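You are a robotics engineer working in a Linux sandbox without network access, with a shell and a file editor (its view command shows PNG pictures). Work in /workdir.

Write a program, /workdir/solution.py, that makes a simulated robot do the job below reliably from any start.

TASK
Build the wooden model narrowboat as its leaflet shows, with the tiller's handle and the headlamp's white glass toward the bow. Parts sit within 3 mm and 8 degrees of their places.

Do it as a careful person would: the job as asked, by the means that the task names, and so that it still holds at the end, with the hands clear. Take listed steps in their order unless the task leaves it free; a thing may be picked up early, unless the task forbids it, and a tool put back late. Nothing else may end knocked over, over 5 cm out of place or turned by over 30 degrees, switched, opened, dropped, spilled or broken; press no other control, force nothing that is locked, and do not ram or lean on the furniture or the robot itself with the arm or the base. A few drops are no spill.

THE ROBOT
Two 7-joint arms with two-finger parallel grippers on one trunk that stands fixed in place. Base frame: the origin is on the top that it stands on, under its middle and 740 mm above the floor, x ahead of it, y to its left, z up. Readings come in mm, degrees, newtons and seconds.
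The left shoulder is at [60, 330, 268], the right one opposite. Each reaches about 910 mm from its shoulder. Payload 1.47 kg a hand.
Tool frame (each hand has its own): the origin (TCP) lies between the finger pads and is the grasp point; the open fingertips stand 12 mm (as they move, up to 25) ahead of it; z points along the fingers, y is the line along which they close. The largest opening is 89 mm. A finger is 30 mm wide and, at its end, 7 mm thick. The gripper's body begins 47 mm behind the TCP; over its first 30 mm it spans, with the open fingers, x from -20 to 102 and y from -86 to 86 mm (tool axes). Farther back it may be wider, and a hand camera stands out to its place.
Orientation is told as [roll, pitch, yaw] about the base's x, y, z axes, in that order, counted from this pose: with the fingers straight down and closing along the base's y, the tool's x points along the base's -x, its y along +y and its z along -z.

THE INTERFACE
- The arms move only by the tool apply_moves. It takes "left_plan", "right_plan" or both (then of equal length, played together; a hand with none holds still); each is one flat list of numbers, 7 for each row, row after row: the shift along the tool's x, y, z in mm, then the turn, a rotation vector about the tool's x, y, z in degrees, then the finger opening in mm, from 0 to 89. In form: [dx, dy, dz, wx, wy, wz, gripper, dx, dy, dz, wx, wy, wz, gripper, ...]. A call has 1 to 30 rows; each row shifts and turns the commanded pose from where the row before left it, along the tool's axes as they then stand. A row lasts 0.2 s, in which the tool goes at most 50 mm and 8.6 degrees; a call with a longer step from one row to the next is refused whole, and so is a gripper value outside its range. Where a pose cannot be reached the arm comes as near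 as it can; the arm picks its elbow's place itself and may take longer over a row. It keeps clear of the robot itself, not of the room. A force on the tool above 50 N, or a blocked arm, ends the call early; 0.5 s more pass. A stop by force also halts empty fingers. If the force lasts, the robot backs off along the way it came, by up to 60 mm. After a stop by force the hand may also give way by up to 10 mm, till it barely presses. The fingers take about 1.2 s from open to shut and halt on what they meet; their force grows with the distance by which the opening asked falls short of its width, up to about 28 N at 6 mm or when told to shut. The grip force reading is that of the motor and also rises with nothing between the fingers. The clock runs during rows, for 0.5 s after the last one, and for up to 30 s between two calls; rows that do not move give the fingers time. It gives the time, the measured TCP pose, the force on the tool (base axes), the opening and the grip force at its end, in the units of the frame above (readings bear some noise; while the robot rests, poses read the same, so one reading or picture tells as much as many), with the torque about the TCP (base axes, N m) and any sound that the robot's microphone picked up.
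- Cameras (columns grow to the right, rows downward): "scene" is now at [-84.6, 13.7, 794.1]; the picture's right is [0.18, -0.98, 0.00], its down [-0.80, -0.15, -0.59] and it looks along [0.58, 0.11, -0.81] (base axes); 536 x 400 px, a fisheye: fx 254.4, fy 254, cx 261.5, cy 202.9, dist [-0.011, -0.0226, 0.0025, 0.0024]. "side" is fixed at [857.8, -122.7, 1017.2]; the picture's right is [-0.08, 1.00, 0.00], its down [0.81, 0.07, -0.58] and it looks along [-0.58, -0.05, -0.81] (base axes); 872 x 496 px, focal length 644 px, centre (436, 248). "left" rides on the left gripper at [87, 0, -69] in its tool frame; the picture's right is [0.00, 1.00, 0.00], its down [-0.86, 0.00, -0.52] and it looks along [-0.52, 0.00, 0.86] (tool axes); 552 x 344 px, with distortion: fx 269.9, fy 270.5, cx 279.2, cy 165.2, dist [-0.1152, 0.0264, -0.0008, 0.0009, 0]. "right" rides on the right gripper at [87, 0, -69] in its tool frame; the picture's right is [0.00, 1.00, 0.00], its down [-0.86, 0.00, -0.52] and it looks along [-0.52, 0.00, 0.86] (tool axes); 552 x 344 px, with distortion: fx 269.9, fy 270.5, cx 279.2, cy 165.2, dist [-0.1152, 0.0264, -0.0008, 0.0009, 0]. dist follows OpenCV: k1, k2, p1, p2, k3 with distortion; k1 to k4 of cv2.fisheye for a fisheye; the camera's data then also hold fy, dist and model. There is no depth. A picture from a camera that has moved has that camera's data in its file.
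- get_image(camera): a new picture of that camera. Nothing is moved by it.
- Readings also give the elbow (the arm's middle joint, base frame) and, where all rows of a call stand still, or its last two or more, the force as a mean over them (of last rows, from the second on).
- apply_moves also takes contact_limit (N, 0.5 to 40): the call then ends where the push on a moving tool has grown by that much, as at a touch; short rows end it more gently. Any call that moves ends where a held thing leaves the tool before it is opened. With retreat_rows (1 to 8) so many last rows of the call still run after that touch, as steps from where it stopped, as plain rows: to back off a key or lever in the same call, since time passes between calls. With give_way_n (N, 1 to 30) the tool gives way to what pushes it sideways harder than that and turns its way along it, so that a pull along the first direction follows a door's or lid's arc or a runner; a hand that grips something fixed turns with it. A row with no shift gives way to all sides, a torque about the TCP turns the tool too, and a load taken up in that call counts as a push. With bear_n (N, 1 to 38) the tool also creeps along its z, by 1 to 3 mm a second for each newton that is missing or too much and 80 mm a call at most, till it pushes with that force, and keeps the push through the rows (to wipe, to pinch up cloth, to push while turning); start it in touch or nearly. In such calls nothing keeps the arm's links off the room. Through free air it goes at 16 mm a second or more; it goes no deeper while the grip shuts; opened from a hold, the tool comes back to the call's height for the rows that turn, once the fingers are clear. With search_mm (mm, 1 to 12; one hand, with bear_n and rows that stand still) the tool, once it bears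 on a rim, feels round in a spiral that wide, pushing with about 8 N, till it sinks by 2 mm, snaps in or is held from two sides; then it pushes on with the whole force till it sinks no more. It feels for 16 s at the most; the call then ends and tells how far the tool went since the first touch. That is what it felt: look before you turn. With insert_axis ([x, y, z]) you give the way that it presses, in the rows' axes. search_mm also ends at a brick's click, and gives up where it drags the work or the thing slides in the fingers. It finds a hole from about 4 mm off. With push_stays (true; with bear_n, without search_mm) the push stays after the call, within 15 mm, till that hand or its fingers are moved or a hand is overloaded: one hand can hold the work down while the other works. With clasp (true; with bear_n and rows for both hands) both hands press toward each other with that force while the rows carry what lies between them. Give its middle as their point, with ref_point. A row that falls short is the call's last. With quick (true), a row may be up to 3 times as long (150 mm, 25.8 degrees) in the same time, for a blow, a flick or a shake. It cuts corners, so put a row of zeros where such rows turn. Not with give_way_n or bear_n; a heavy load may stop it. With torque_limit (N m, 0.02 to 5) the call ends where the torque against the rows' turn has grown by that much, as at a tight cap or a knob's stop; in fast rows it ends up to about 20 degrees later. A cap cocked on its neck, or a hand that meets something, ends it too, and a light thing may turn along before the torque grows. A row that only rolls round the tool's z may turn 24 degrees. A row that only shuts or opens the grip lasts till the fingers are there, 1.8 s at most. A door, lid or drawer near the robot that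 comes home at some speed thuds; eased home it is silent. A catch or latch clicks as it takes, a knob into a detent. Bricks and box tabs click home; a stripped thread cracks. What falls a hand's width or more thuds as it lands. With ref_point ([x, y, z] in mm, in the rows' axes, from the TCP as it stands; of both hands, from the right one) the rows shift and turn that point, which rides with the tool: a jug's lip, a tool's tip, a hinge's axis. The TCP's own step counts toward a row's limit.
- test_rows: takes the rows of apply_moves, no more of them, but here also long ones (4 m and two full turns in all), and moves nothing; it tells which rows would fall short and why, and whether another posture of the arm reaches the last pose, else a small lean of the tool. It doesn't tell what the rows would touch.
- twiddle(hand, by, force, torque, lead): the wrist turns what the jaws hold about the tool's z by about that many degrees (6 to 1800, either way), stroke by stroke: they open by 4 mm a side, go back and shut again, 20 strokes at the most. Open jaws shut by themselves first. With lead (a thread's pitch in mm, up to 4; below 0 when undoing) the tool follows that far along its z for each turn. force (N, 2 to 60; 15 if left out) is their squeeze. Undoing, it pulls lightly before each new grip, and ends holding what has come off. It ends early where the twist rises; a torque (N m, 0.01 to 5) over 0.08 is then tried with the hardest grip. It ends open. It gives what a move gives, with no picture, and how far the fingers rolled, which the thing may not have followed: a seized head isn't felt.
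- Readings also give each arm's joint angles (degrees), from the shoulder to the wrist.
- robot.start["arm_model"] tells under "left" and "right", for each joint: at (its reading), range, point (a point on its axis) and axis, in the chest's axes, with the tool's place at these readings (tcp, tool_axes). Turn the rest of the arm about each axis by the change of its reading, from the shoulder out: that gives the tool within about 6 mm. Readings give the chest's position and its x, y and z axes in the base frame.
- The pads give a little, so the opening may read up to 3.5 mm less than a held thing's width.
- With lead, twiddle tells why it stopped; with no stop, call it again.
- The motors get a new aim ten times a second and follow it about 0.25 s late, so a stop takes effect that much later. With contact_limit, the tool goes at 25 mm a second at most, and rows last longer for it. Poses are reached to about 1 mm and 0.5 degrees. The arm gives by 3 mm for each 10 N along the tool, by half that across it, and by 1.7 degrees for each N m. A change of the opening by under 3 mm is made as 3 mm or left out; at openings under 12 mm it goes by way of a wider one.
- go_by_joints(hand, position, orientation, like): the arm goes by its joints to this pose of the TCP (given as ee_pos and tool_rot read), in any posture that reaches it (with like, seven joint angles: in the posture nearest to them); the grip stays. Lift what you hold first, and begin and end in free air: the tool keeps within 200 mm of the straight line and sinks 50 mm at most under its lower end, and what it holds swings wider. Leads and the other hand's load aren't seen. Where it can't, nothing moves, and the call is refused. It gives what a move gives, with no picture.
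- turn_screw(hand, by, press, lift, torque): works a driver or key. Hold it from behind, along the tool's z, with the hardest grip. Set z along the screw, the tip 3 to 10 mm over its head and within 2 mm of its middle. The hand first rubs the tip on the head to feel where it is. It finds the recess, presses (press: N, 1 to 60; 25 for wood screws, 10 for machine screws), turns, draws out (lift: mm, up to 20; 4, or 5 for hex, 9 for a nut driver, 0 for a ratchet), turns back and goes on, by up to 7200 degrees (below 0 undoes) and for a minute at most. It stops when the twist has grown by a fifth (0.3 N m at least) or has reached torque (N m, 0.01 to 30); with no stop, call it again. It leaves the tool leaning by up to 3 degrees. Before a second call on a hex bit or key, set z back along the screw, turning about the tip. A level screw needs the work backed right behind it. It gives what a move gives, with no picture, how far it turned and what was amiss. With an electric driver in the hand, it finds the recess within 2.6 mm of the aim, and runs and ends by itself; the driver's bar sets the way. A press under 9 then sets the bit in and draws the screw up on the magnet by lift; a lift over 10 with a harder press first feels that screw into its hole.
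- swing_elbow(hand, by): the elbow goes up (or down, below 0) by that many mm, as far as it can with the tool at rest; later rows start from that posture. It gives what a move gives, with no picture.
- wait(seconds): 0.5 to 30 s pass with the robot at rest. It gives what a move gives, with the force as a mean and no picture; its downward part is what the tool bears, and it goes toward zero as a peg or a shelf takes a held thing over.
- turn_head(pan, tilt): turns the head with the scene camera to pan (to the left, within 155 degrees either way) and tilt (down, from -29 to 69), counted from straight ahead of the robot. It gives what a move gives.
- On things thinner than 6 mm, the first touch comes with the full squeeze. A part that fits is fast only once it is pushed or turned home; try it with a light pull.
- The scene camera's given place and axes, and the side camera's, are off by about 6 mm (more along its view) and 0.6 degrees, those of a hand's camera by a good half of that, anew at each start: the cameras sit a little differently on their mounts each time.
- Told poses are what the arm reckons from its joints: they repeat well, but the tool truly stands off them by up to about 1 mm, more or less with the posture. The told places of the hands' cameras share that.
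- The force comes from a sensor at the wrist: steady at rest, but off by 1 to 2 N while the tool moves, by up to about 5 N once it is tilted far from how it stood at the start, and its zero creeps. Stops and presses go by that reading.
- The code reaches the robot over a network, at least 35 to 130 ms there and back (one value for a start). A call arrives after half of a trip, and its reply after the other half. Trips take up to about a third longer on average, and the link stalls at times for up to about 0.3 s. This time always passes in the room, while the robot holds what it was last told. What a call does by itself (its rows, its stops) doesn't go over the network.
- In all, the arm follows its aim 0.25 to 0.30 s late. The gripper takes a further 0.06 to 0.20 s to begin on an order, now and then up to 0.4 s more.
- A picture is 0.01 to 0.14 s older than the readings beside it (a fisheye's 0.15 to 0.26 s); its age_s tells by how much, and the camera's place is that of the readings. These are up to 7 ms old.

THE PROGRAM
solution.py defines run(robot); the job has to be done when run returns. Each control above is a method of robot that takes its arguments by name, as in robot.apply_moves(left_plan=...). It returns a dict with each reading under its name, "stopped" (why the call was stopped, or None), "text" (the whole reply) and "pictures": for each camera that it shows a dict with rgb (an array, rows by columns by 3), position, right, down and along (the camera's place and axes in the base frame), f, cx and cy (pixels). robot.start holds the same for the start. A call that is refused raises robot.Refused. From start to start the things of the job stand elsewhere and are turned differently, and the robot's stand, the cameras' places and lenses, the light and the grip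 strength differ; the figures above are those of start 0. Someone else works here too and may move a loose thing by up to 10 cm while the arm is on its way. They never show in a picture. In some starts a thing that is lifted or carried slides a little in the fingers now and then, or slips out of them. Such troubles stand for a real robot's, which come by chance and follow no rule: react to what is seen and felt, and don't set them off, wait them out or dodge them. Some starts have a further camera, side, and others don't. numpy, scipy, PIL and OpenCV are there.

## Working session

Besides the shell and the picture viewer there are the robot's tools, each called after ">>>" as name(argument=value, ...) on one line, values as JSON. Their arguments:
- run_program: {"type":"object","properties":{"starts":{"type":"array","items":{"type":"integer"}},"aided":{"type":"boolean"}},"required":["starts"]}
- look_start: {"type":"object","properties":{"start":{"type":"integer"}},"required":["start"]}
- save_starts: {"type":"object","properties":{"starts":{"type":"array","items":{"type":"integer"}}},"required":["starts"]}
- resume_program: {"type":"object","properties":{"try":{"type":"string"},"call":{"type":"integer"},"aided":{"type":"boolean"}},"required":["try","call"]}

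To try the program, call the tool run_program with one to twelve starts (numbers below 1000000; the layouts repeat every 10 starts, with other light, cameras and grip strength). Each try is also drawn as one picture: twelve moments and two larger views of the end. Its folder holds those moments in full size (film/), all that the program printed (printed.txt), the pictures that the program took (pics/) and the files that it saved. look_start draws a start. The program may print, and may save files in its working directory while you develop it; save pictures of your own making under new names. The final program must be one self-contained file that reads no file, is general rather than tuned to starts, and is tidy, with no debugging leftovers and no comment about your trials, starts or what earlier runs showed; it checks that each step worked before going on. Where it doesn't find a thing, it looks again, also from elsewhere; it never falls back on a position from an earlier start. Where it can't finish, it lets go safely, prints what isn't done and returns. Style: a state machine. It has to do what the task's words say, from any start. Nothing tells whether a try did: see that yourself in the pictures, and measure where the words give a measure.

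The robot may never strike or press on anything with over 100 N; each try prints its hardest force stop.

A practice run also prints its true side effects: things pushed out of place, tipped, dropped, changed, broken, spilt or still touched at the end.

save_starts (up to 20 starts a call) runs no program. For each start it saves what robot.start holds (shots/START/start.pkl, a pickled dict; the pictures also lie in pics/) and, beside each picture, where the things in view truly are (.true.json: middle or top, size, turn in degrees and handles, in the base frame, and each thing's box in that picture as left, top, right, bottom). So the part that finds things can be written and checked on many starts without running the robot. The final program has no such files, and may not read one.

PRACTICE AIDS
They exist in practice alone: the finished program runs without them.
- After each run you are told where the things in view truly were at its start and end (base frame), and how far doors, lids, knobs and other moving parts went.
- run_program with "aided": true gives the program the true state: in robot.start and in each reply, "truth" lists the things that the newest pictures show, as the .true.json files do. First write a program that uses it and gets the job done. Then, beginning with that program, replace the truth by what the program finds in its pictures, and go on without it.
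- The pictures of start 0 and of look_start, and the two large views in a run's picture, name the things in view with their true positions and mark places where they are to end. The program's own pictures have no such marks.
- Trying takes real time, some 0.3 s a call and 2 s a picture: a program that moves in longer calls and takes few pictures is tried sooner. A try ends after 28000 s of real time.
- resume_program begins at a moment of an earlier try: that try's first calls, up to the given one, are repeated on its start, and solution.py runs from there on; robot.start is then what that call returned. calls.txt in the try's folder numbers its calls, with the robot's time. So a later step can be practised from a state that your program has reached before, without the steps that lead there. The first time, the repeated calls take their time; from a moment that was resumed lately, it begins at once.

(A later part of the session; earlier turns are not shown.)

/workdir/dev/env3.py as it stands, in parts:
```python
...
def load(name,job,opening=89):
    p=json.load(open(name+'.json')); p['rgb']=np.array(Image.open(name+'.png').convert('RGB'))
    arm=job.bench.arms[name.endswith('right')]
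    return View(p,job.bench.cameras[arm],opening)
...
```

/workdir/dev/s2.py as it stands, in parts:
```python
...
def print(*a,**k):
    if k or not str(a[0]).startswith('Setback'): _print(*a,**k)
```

View /workdir/v/a.png

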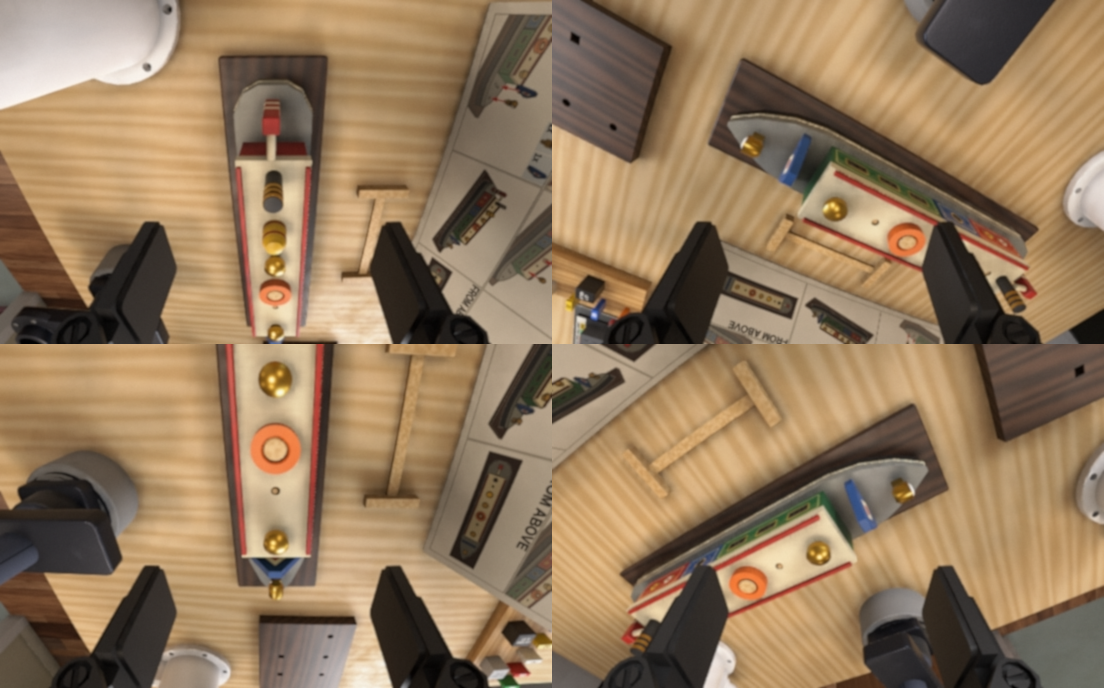

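>>> run_program(starts=[41730,8261,650942,93013,27584,714455,3306,180927,55168,902349])

```text
start 41730: the program ran to its end; ended at 1572 s after 921 calls; force stops 0; side effects: none; picture: runs/052_start41730/film.png
truly, at the start (base frame, mm): model hull middle [210.0, -70.0, 26.0], turned -77.0 degrees; red cabin middle [381.0, 282.0, 21.0], turned 128.0 degrees; blue cabin middle [366.0, 375.0, 17.0], turned -8.0 degrees; green cabin middle [193.0, 228.0, 21.0], turned 97.0 degrees; cabin roof middle [368.0, -77.0, 21.0], turned -82.0 degrees; model chimney middle [424.0, -538.0, 7.0], turned 30.0 degrees; model water can middle [137.0, -500.0, 10.0], turned 63.0 degrees; mushroom vent middle [375.0, -241.0, 12.0], turned -156.0 degrees; mushroom vent middle [515.0, -353.0, 12.0], turned 147.0 degrees; model life ring middle [177.0, -457.0, 5.0], turned 163.0 degrees; model tiller middle [381.0, -346.0, 6.0], turned 152.0 degrees; bow board middle [257.0, -500.0, 32.0], turned -91.0 degrees; model headlamp middle [171.0, -315.0, 18.0], turned -96.0 degrees; model boat leaflet middle [535.0, -63.0, 133.0], turned -91.0 degrees; roof rest middle [368.0, -77.0, 6.0], turned -82.0 degrees; peg board middle [294.0, -423.0, 8.0], turned -91.0 degrees
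truly, at the end (base frame, mm): model hull middle [210.0, -70.0, 26.0], turned -77.0 degrees; red cabin middle [187.0, 32.0, 63.0], turned 103.0 degrees; blue cabin middle [201.0, -27.0, 59.0], turned -77.0 degrees; green cabin middle [220.0, -111.0, 63.0], turned 103.0 degrees; cabin roof middle [206.0, -51.0, 85.0], turned -77.0 degrees; model chimney middle [182.0, 54.0, 98.0], turned -22.0 degrees; model water can middle [194.0, 3.0, 93.0], turned 20.0 degrees; mushroom vent middle [203.0, -36.0, 88.0], turned -104.0 degrees; mushroom vent middle [229.0, -150.0, 88.0], turned -139.0 degrees; model life ring middle [213.0, -78.0, 89.0], turned -138.0 degrees; model tiller middle [174.0, 87.0, 63.0], turned -78.0 degrees; bow board middle [238.0, -192.0, 58.0], turned 103.0 degrees; model headlamp middle [247.0, -229.0, 51.0], turned -77.0 degrees
Setback in GRASP: the right hand was stopped as it rose: stopped in row 5 (right hand): the held thing left the tool; the commanded pose is now the measured one
Setback in CARRY: the right arm was stopped on its way: stopped in row 8 (right hand): the held thing left the tool; the commanded pose is now the measured one
The narrowboat is built.

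start 8261: the program ran to its end; ended at 1929 s after 1027 calls; force stops 0; side effects: none; picture: runs/052_start8261/film.png
truly, at the start (base frame, mm): model hull middle [205.0, 80.0, 26.0], turned -90.0 degrees; red cabin middle [408.0, 454.0, 21.0], turned -66.0 degrees; blue cabin middle [282.0, 543.0, 17.0], turned -70.0 degrees; green cabin middle [229.0, 377.0, 21.0], turned -15.0 degrees; cabin roof middle [322.0, 109.0, 21.0], turned 87.0 degrees; model chimney middle [97.0, -151.0, 7.0], turned 116.0 degrees; model water can middle [322.0, -56.0, 10.0], turned -78.0 degrees; mushroom vent middle [372.0, -215.0, 12.0], turned -169.0 degrees; mushroom vent middle [58.0, -229.0, 12.0], turned -53.0 degrees; model life ring middle [330.0, -410.0, 5.0], turned 158.0 degrees; model tiller middle [367.0, -281.0, 6.0], turned 168.0 degrees; bow board middle [207.0, -379.0, 32.0], turned -92.0 degrees; model headlamp middle [110.0, -41.0, 18.0], turned 164.0 degrees; black relay middle [570.0, -220.0, 26.0], turned 0.0 degrees; large orange fuse middle [624.0, -165.0, 23.0], turned -90.0 degrees; large blue fuse middle [624.0, -205.0, 23.0], turned -90.0 degrees
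truly, at the end (base frame, mm): model hull middle [205.0, 80.0, 26.0], turned -90.0 degrees; red cabin middle [205.0, 185.0, 63.0], turned -90.0 degrees; blue cabin middle [205.0, 124.0, 59.0], turned -91.0 degrees; green cabin middle [205.0, 38.0, 63.0], turned -90.0 degrees; cabin roof middle [205.0, 99.0, 85.0], turned -90.0 degrees; model chimney middle [206.0, 206.0, 98.0], turned 17.0 degrees; model water can middle [205.0, 154.0, 93.0], turned -52.0 degrees; mushroom vent middle [205.0, 114.0, 88.0], turned -113.0 degrees; mushroom vent middle [204.0, -3.0, 88.0], turned -99.0 degrees; model life ring middle [205.0, 71.0, 89.0], turned -120.0 degrees; model tiller middle [205.0, 242.0, 63.0], turned -91.0 degrees; bow board middle [205.0, -45.0, 58.0], turned 90.0 degrees; model headlamp middle [205.0, -83.0, 51.0], turned -90.0 degrees
Setback in GRASP: the chimney is not seen between the fingers
Setback in PLAN: there is no way to take the chimney
Setback in PLAN: there is no way to take the chimney
Setback in PLAN: there is no way to take the chimney
Setback in PLAN: there is no way to take the chimney
The narrowboat is built.

start 650942: the program ran to its end; ended at 1246 s after 753 calls; force stops 0; side effects: none; picture: runs/052_start650942/film.png
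truly, at the start (base frame, mm): model hull middle [264.0, -89.0, 26.0], turned -91.0 degrees; red cabin middle [445.0, 209.0, 21.0], turned -177.0 degrees; blue cabin middle [117.0, -11.0, 17.0], turned -24.0 degrees; green cabin middle [212.0, 222.0, 21.0], turned -92.0 degrees; cabin roof middle [376.0, -31.0, 21.0], turned -86.0 degrees; model chimney middle [104.0, -197.0, 7.0], turned -145.0 degrees; model water can middle [345.0, -296.0, 10.0], turned -167.0 degrees; mushroom vent middle [159.0, -467.0, 12.0], turned -51.0 degrees; mushroom vent middle [174.0, -398.0, 12.0], turned 112.0 degrees; model life ring middle [420.0, -318.0, 5.0], turned -89.0 degrees; model tiller middle [265.0, -587.0, 6.0], turned 173.0 degrees; bow board middle [255.0, -503.0, 32.0], turned -90.0 degrees; model headlamp middle [123.0, -568.0, 18.0], turned 8.0 degrees; model boat leaflet middle [543.0, -50.0, 133.0], turned -91.0 degrees; roof rest middle [376.0, -31.0, 6.0], turned -86.0 degrees; large orange fuse middle [674.0, -315.0, 23.0], turned -90.0 degrees
truly, at the end (base frame, mm): model hull middle [264.0, -89.0, 26.0], turned -91.0 degrees; red cabin middle [266.0, 16.0, 63.0], turned 89.0 degrees; blue cabin middle [265.0, -45.0, 59.0], turned -90.0 degrees; green cabin middle [264.0, -130.0, 63.0], turned -91.0 degrees; cabin roof middle [265.0, -69.0, 85.0], turned -90.0 degrees; model chimney middle [266.0, 39.0, 98.0], turned 70.0 degrees; model water can middle [265.0, -13.0, 93.0], turned -141.0 degrees; mushroom vent middle [265.0, -53.0, 88.0], turned 72.0 degrees; mushroom vent middle [265.0, -170.0, 88.0], turned -144.0 degrees; model life ring middle [265.0, -96.0, 89.0], turned -57.0 degrees; model tiller middle [266.0, 73.0, 63.0], turned -90.0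 degrees; bow board middle [263.0, -214.0, 58.0], turned 89.0 degrees; model headlamp middle [263.0, -251.0, 51.0], turned -90.0 degrees
The narrowboat is built.

start 93013: the program ran to its end; ended at 1798 s after 1024 calls; force stops 0; side effects: none; picture: runs/052_start93013/film.png
truly, at the start (base frame, mm): model hull middle [245.0, 16.0, 26.0], turned -90.0 degrees; red cabin middle [104.0, 174.0, 21.0], turned -101.0 degrees; blue cabin middle [394.0, 355.0, 17.0], turned 5.0 degrees; green cabin middle [518.0, 343.0, 21.0], turned -83.0 degrees; cabin roof middle [357.0, 16.0, 21.0], turned -85.0 degrees; model chimney middle [126.0, 91.0, 7.0], turned -35.0 degrees; model water can middle [459.0, -222.0, 10.0], turned -149.0 degrees; mushroom vent middle [421.0, -265.0, 12.0], turned -6.0 degrees; mushroom vent middle [388.0, -147.0, 12.0], turned 55.0 degrees; model life ring middle [182.0, -284.0, 5.0], turned -169.0 degrees; model tiller middle [348.0, -187.0, 6.0], turned -154.0 degrees; bow board middle [255.0, -403.0, 32.0], turned -90.0 degrees; model headlamp middle [83.0, -133.0, 18.0], turned 80.0 degrees; model boat leaflet middle [526.0, 38.0, 133.0], turned -92.0 degrees; peg board middle [290.0, -325.0, 8.0], turned -90.0 degrees; roof rest middle [357.0, 16.0, 6.0], turned -85.0 degrees
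truly, at the end (base frame, mm): model hull middle [244.0, 16.0, 26.0], turned -89.0 degrees; red cabin middle [243.0, 121.0, 63.0], turned 91.0 degrees; blue cabin middle [243.0, 60.0, 59.0], turned -89.0 degrees; green cabin middle [244.0, -25.0, 63.0], turned 91.0 degrees; cabin roof middle [243.0, 36.0, 85.0], turned -90.0 degrees; model chimney middle [244.0, 144.0, 98.0], turned 72.0 degrees; model water can middle [243.0, 92.0, 93.0], turned 127.0 degrees; mushroom vent middle [243.0, 52.0, 88.0], turned 48.0 degrees; mushroom vent middle [243.0, -65.0, 88.0], turned 77.0 degrees; model life ring middle [244.0, 8.0, 89.0], turned -157.0 degrees; model tiller middle [242.0, 178.0, 63.0], turned -90.0 degrees; bow board middle [245.0, -109.0, 58.0], turned -89.0 degrees; model headlamp middle [246.0, -146.0, 51.0], turned -89.0 degrees
Setback in INSERT: the tiller does not go in
Setback in CARRY: the left arm was stopped on its way: stopped in row 4 (left hand): the held thing left the tool; the commanded pose is now the measured one
The narrowboat is built.

start 27584: the program ran to its end; ended at 1489 s after 876 calls; force stops 0; side effects: none; picture: runs/052_start27584/film.png
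truly, at the start (base frame, mm): model hull middle [256.0, 29.0, 26.0], turned -90.0 degrees; red cabin middle [481.0, 340.0, 21.0], turned 77.0 degrees; blue cabin middle [283.0, 466.0, 17.0], turned 102.0 degrees; green cabin middle [253.0, 339.0, 21.0], turned 158.0 degrees; cabin roof middle [389.0, 68.0, 21.0], turned -86.0 degrees; model chimney middle [99.0, -64.0, 7.0], turned 63.0 degrees; model water can middle [408.0, -383.0, 10.0], turned -41.0 degrees; mushroom vent middle [135.0, -9.0, 12.0], turned -157.0 degrees; mushroom vent middle [387.0, -144.0, 12.0], turned 20.0 degrees; model life ring middle [310.0, -328.0, 5.0], turned 50.0 degrees; model tiller middle [460.0, -235.0, 6.0], turned 176.0 degrees; model headlamp middle [382.0, -215.0, 18.0], turned -153.0 degrees; model boat leaflet middle [547.0, 44.0, 133.0], turned -90.0 degrees; roof rest middle [389.0, 68.0, 6.0], turned -86.0 degrees; peg board middle [214.0, -348.0, 8.0], turned -104.0 degrees; fuse box leaflet middle [870.0, -31.0, 133.0], turned 0.0 degrees
truly, at the end (base frame, mm): model hull middle [260.0, 23.0, 26.0], turned -89.0 degrees; red cabin middle [258.0, 127.0, 63.0], turned 91.0 degrees; blue cabin middle [259.0, 67.0, 59.0], turned 91.0 degrees; green cabin middle [261.0, -19.0, 63.0], turned 91.0 degrees; cabin roof middle [259.0, 42.0, 85.0], turned -89.0 degrees; model chimney middle [257.0, 149.0, 98.0], turned 53.0 degrees; model water can middle [258.0, 97.0, 93.0], turned -34.0 degrees; mushroom vent middle [261.0, -60.0, 88.0], turned -174.0 degrees; mushroom vent middle [259.0, 57.0, 88.0], turned 54.0 degrees; model life ring middle [259.0, 14.0, 89.0], turned 90.0 degrees; model tiller middle [257.0, 185.0, 63.0], turned -89.0 degrees; bow board middle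 [262.0, -102.0, 58.0], turned -89.0 degrees; model headlamp middle [263.0, -140.0, 51.0], turned -89.0 degrees
Setback in INSERT: the boat is not where it was
Setback in CARRY: the right arm was stopped on its way: stopped in row 4 (right hand): the held thing left the tool; the commanded pose is now the measured one
Setback in GRASP: the right hand was stopped as it rose: stopped in row 5 (right hand): the held thing left the tool; the commanded pose is now the measured one
The narrowboat is built.

start 714455: the program ran to its end; ended at 1561 s after 920 calls; force stops 0; side effects: none; picture: runs/052_start714455/film.png
truly, at the start (base frame, mm): model hull middle [245.0, 113.0, 26.0], turned -93.0 degrees; red cabin middle [405.0, 516.0, 21.0], turned 45.0 degrees; blue cabin middle [354.0, 367.0, 17.0], turned -3.0 degrees; green cabin middle [204.0, 464.0, 21.0], turned -147.0 degrees; cabin roof middle [379.0, 137.0, 21.0], turned -87.0 degrees; model chimney middle [438.0, -181.0, 7.0], turned -54.0 degrees; model water can middle [84.0, -128.0, 10.0], turned 81.0 degrees; mushroom vent middle [497.0, -288.0, 12.0], turned 9.0 degrees; model life ring middle [241.0, -182.0, 21.0], turned -177.0 degrees; model tiller middle [522.0, -153.0, 6.0], turned 47.0 degrees; bow board middle [255.0, -303.0, 32.0], turned -90.0 degrees; model headlamp middle [384.0, -52.0, 18.0], turned -93.0 degrees; model boat leaflet middle [528.0, 140.0, 133.0], turned -89.0 degrees; roof rest middle [379.0, 137.0, 6.0], turned -87.0 degrees; peg board middle [290.0, -225.0, 8.0], turned -90.0 degrees; black relay middle [620.0, -170.0, 26.0], turned 0.0 degrees
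truly, at the end (base frame, mm): model hull middle [245.0, 113.0, 26.0], turned -93.0 degrees; red cabin middle [251.0, 218.0, 63.0], turned 87.0 degrees; blue cabin middle [248.0, 157.0, 59.0], turned -93.0 degrees; green cabin middle [243.0, 71.0, 63.0], turned 87.0 degrees; cabin roof middle [247.0, 133.0, 85.0], turned -93.0 degrees; model chimney middle [252.0, 240.0, 98.0], turned 66.0 degrees; model water can middle [249.0, 188.0, 93.0], turned -114.0 degrees; mushroom vent middle [242.0, 32.0, 88.0], turned 105.0 degrees; mushroom vent middle [247.0, 148.0, 88.0], turned 69.0 degrees; model life ring middle [245.0, 105.0, 89.0], turned 161.0 degrees; model tiller middle [255.0, 275.0, 63.0], turned -93.0 degrees; bow board middle [239.0, -11.0, 58.0], turned -93.0 degrees; model headlamp middle [237.0, -49.0, 51.0], turned -93.0 degrees
Setback in CARRY: the left arm was stopped on its way: stopped in row 8 (left hand): the held thing left the tool; the commanded pose is now the measured one
Setback in CARRY: the right arm was stopped on its way: stopped in row 5 (right hand): the held thing left the tool; the commanded pose is now the measured one
Setback in PLAN: there is no way to take the vent
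Setback in CARRY: the right arm was stopped on its way: stopped in row 8 (right hand): the held thing left the tool; the commanded pose is now the measured one
The narrowboat is built.

start 3306: the program ran to its end; ended at 1388 s after 818 calls; force stops 0; side effects: none; picture: runs/052_start3306/film.png
truly, at the start (base frame, mm): model hull middle [255.0, -70.0, 26.0], turned -90.0 degrees; red cabin middle [124.0, 88.0, 21.0], turned -46.0 degrees; blue cabin middle [224.0, 403.0, 17.0], turned -101.0 degrees; green cabin middle [275.0, 256.0, 21.0], turned -36.0 degrees; cabin roof middle [369.0, -33.0, 21.0], turned -92.0 degrees; model chimney middle [411.0, -426.0, 7.0], turned 66.0 degrees; model water can middle [523.0, -311.0, 10.0], turned -152.0 degrees; mushroom vent middle [477.0, -459.0, 12.0], turned -146.0 degrees; mushroom vent middle [45.0, -476.0, 12.0], turned 81.0 degrees; model life ring middle [367.0, -444.0, 15.0], turned 85.0 degrees; model tiller middle [403.0, -288.0, 6.0], turned 81.0 degrees; bow board middle [255.0, -503.0, 32.0], turned -90.0 degrees; model headlamp middle [172.0, -461.0, 18.0], turned -152.0 degrees; model boat leaflet middle [531.0, -22.0, 133.0], turned -90.0 degrees; peg board middle [290.0, -425.0, 8.0], turned -90.0 degrees; roof rest middle [369.0, -33.0, 6.0], turned -92.0 degrees
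truly, at the end (base frame, mm): model hull middle [254.0, -70.0, 26.0], turned -90.0 degrees; red cabin middle [254.0, 34.0, 63.0], turned -90.0 degrees; blue cabin middle [254.0, -27.0, 59.0], turned 90.0 degrees; green cabin middle [255.0, -112.0, 63.0], turned -90.0 degrees; cabin roof middle [255.0, -51.0, 85.0], turned -90.0 degrees; model chimney middle [255.0, 57.0, 98.0], turned -50.0 degrees; model water can middle [255.0, 5.0, 93.0], turned -39.0 degrees; mushroom vent middle [255.0, -35.0, 88.0], turned -80.0 degrees; mushroom vent middle [255.0, -152.0, 88.0], turned -167.0 degrees; model life ring middle [255.0, -79.0, 89.0], turned -148.0 degrees; model tiller middle [254.0, 91.0, 63.0], turned -90.0 degrees; bow board middle [255.0, -196.0, 58.0], turned 90.0 degrees; model headlamp middle [255.0, -233.0, 51.0], turned -90.0 degrees
Setback in CARRY: the right arm was stopped on its way: stopped in row 7 (right hand): the held thing left the tool; the commanded pose is now the measured one
The narrowboat is built.

start 180927: the program ran to its end; ended at 1305 s after 760 calls; force stops 0; side effects: none; picture: runs/052_start180927/film.png
truly, at the start (base frame, mm): model hull middle [224.0, 27.0, 26.0], turned -93.0 degrees; red cabin middle [462.0, 328.0, 21.0], turned -78.0 degrees; blue cabin middle [465.0, 478.0, 17.0], turned -59.0 degrees; green cabin middle [207.0, 373.0, 21.0], turned 109.0 degrees; cabin roof middle [367.0, 62.0, 21.0], turned -92.0 degrees; model chimney middle [403.0, -146.0, 7.0], turned -126.0 degrees; model water can middle [296.0, -140.0, 10.0], turned 101.0 degrees; mushroom vent middle [494.0, -330.0, 12.0], turned 108.0 degrees; mushroom vent middle [87.0, -160.0, 12.0], turned -63.0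 degrees; model life ring middle [396.0, -466.0, 5.0], turned -127.0 degrees; model tiller middle [390.0, -258.0, 6.0], turned 129.0 degrees; bow board middle [229.0, -441.0, 32.0], turned -86.0 degrees; model headlamp middle [475.0, -215.0, 18.0], turned 39.0 degrees; model boat leaflet middle [534.0, 34.0, 133.0], turned -92.0 degrees; roof rest middle [367.0, 62.0, 6.0], turned -92.0 degrees; peg board middle [259.0, -360.0, 8.0], turned -86.0 degrees
truly, at the end (base frame, mm): model hull middle [224.0, 27.0, 26.0], turned -93.0 degrees; red cabin middle [231.0, 132.0, 63.0], turned 87.0 degrees; blue cabin middle [227.0, 71.0, 59.0], turned -94.0 degrees; green cabin middle [222.0, -14.0, 63.0], turned 87.0 degrees; cabin roof middle [225.0, 47.0, 85.0], turned -93.0 degrees; model chimney middle [231.0, 154.0, 98.0], turned 64.0 degrees; model water can middle [229.0, 102.0, 93.0], turned -116.0 degrees; mushroom vent middle [226.0, 62.0, 88.0], turned 176.0 degrees; mushroom vent middle [220.0, -55.0, 88.0], turned -45.0 degrees; model life ring middle [224.0, 20.0, 89.0], turned -43.0 degrees; model tiller middle [234.0, 188.0, 63.0], turned -93.0 degrees; bow board middle [217.0, -98.0, 58.0], turned 87.0 degrees; model headlamp middle [215.0, -136.0, 51.0], turned -93.0 degrees
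The narrowboat is built.

start 55168: the program ran to its end; ended at 1363 s after 799 calls; force stops 0; side effects: none; picture: runs/052_start55168/film.png
truly, at the start (base frame, mm): model hull middle [269.0, 189.0, 26.0], turned -89.0 degrees; red cabin middle [63.0, 129.0, 21.0], turned -58.0 degrees; blue cabin middle [343.0, 479.0, 17.0], turned 27.0 degrees; green cabin middle [136.0, 507.0, 21.0], turned 78.0 degrees; cabin roof middle [372.0, 137.0, 21.0], turned -89.0 degrees; model chimney middle [546.0, -305.0, 7.0], turned -52.0 degrees; model water can middle [488.0, -176.0, 10.0], turned 137.0 degrees; mushroom vent middle [406.0, -153.0, 12.0], turned 50.0 degrees; mushroom vent middle [161.0, -283.0, 12.0], turned 82.0 degrees; model life ring middle [184.0, -230.0, 5.0], turned -154.0 degrees; model tiller middle [227.0, -44.0, 6.0], turned -113.0 degrees; bow board middle [257.0, -287.0, 32.0], turned -92.0 degrees; model headlamp middle [88.0, -234.0, 18.0], turned 120.0 degrees; model boat leaflet middle [541.0, 151.0, 133.0], turned -91.0 degrees; roof rest middle [372.0, 137.0, 6.0], turned -89.0 degrees; black relay middle [620.0, -170.0, 26.0], turned 0.0 degrees
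truly, at the end (base frame, mm): model hull middle [269.0, 189.0, 26.0], turned -89.0 degrees; red cabin middle [268.0, 294.0, 63.0], turned -89.0 degrees; blue cabin middle [269.0, 233.0, 59.0], turned -90.0 degrees; green cabin middle [269.0, 148.0, 63.0], turned 91.0 degrees; cabin roof middle [269.0, 209.0, 85.0], turned -90.0 degrees; model chimney middle [268.0, 317.0, 98.0], turned -55.0 degrees; model water can middle [269.0, 265.0, 93.0], turned -50.0 degrees; mushroom vent middle [269.0, 225.0, 88.0], turned 97.0 degrees; mushroom vent middle [270.0, 108.0, 88.0], turned 67.0 degrees; model life ring middle [269.0, 181.0, 89.0], turned -134.0 degrees; model tiller middle [267.0, 350.0, 63.0], turned -89.0 degrees; bow board middle [270.0, 64.0, 58.0], turned -89.0 degrees; model headlamp middle [270.0, 27.0, 51.0], turned -89.0 degrees
The narrowboat is built.

start 902349: the program ran to its end; ended at 1506 s after 883 calls; force stops 0; side effects: none; picture: runs/052_start902349/film.png
truly, at the start (base frame, mm): model hull middle [205.0, -20.0, 26.0], turned -90.0 degrees; red cabin middle [246.0, 258.0, 21.0], turned -45.0 degrees; blue cabin middle [76.0, 204.0, 17.0], turned 38.0 degrees; green cabin middle [382.0, 304.0, 21.0], turned -46.0 degrees; cabin roof middle [330.0, -19.0, 21.0], turned -92.0 degrees; model chimney middle [106.0, -80.0, 7.0], turned 135.0 degrees; model water can middle [351.0, -330.0, 10.0], turned -108.0 degrees; mushroom vent middle [384.0, -478.0, 12.0], turned -173.0 degrees; mushroom vent middle [322.0, -267.0, 12.0], turned -142.0 degrees; model life ring middle [289.0, -181.0, 5.0], turned 108.0 degrees; model tiller middle [105.0, -217.0, 6.0], turned 85.0 degrees; bow board middle [179.0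, -446.0, 32.0], turned -87.0 degrees; model headlamp middle [376.0, -380.0, 18.0], turned 88.0 degrees; model boat leaflet middle [483.0, -7.0, 133.0], turned -88.0 degrees; black relay middle [570.0, -320.0, 26.0], turned 0.0 degrees; grey relay middle [570.0, -410.0, 26.0], turned 0.0 degrees
truly, at the end (base frame, mm): model hull middle [205.0, -20.0, 26.0], turned -90.0 degrees; red cabin middle [205.0, 85.0, 63.0], turned -90.0 degrees; blue cabin middle [205.0, 24.0, 59.0], turned 90.0 degrees; green cabin middle [205.0, -61.0, 63.0], turned -90.0 degrees; cabin roof middle [206.0, 0.0, 85.0], turned -90.0 degrees; model chimney middle [206.0, 108.0, 98.0], turned -112.0 degrees; model water can middle [206.0, 56.0, 93.0], turned -39.0 degrees; mushroom vent middle [206.0, 16.0, 88.0], turned -84.0 degrees; mushroom vent middle [206.0, -101.0, 88.0], turned -92.0 degrees; model life ring middle [206.0, -27.0, 89.0], turned 136.0 degrees; model tiller middle [58.0, -287.0, 6.0], turned 84.0 degrees; bow board middle [205.0, -145.0, 58.0], turned 90.0 degrees; model headlamp middle [205.0, -183.0, 51.0], turned -90.0 degrees
Not done: tiller
```

View /workdir/runs/052_start902349/film.png

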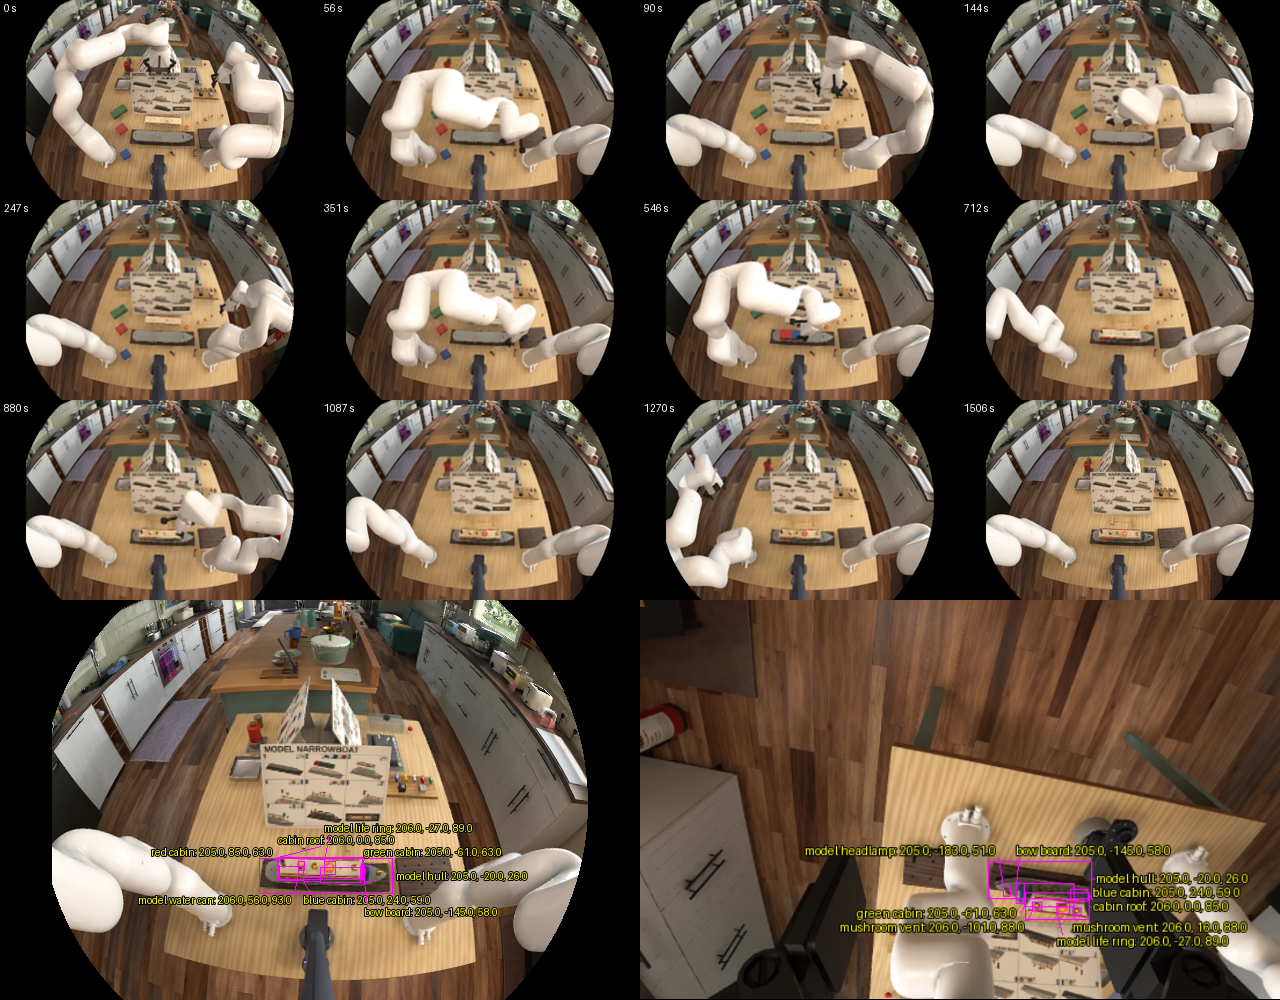

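```bash
cd /workdir
cat > dev/near.py <<'EOF'
import sys,glob,json,numpy as np,cv2,os
run=sys.argv[1]; P=np.array([float(x) for x in sys.argv[2].split(',')]); lo=int(sys.argv[3]) if len(sys.argv)>3 else 0
tiles=[]
for f in sorted(glob.glob(f'/workdir/runs/{run}/pics/*.json'),key=lambda f:int(os.path.basename(f).split('_')[0])):
    if 'true' in f: continue
    c=json.load(open(f)); n=os.path.basename(f)[:-5]
    if int(n.split('_')[0])<lo or not n.endswith(('left','right')): continue
    d=P-c['position']; q=np.array([d@c['right'],d@c['down'],d@c['along']])
    if q[2]<20: continue
    r=(q[0]**2+q[1]**2)/q[2]**2; g=1-0.115*r+0.026*r*r
    u,v=q[0]/q[2]*g*270+279,q[1]/q[2]*g*270+165
    if not(5<u<547 and 5<v<339): continue
    im=cv2.imread(f[:-5]+'.png'); h=max(25,int(60*270/np.linalg.norm(d)))
    t=cv2.resize(cv2.getRectSubPix(im,(2*h,2*h),(float(u),float(v))),(150,150),interpolation=cv2.INTER_CUBIC)
    cv2.putText(t,f'{n} {np.linalg.norm(d):.0f}',(2,12),0,.42,(0,255,0),1); tiles.append(t)
print(len(tiles)); tiles=tiles[:48]
while len(tiles)%8: tiles.append(np.zeros_like(tiles[0]))
cv2.imwrite('/workdir/v/a.png',np.vstack([np.hstack(tiles[i:i+8]) for i in range(0,len(tiles),8)]))
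EOF
python dev/near.py 052_start902349 58,-287,6
```

```text
63
```

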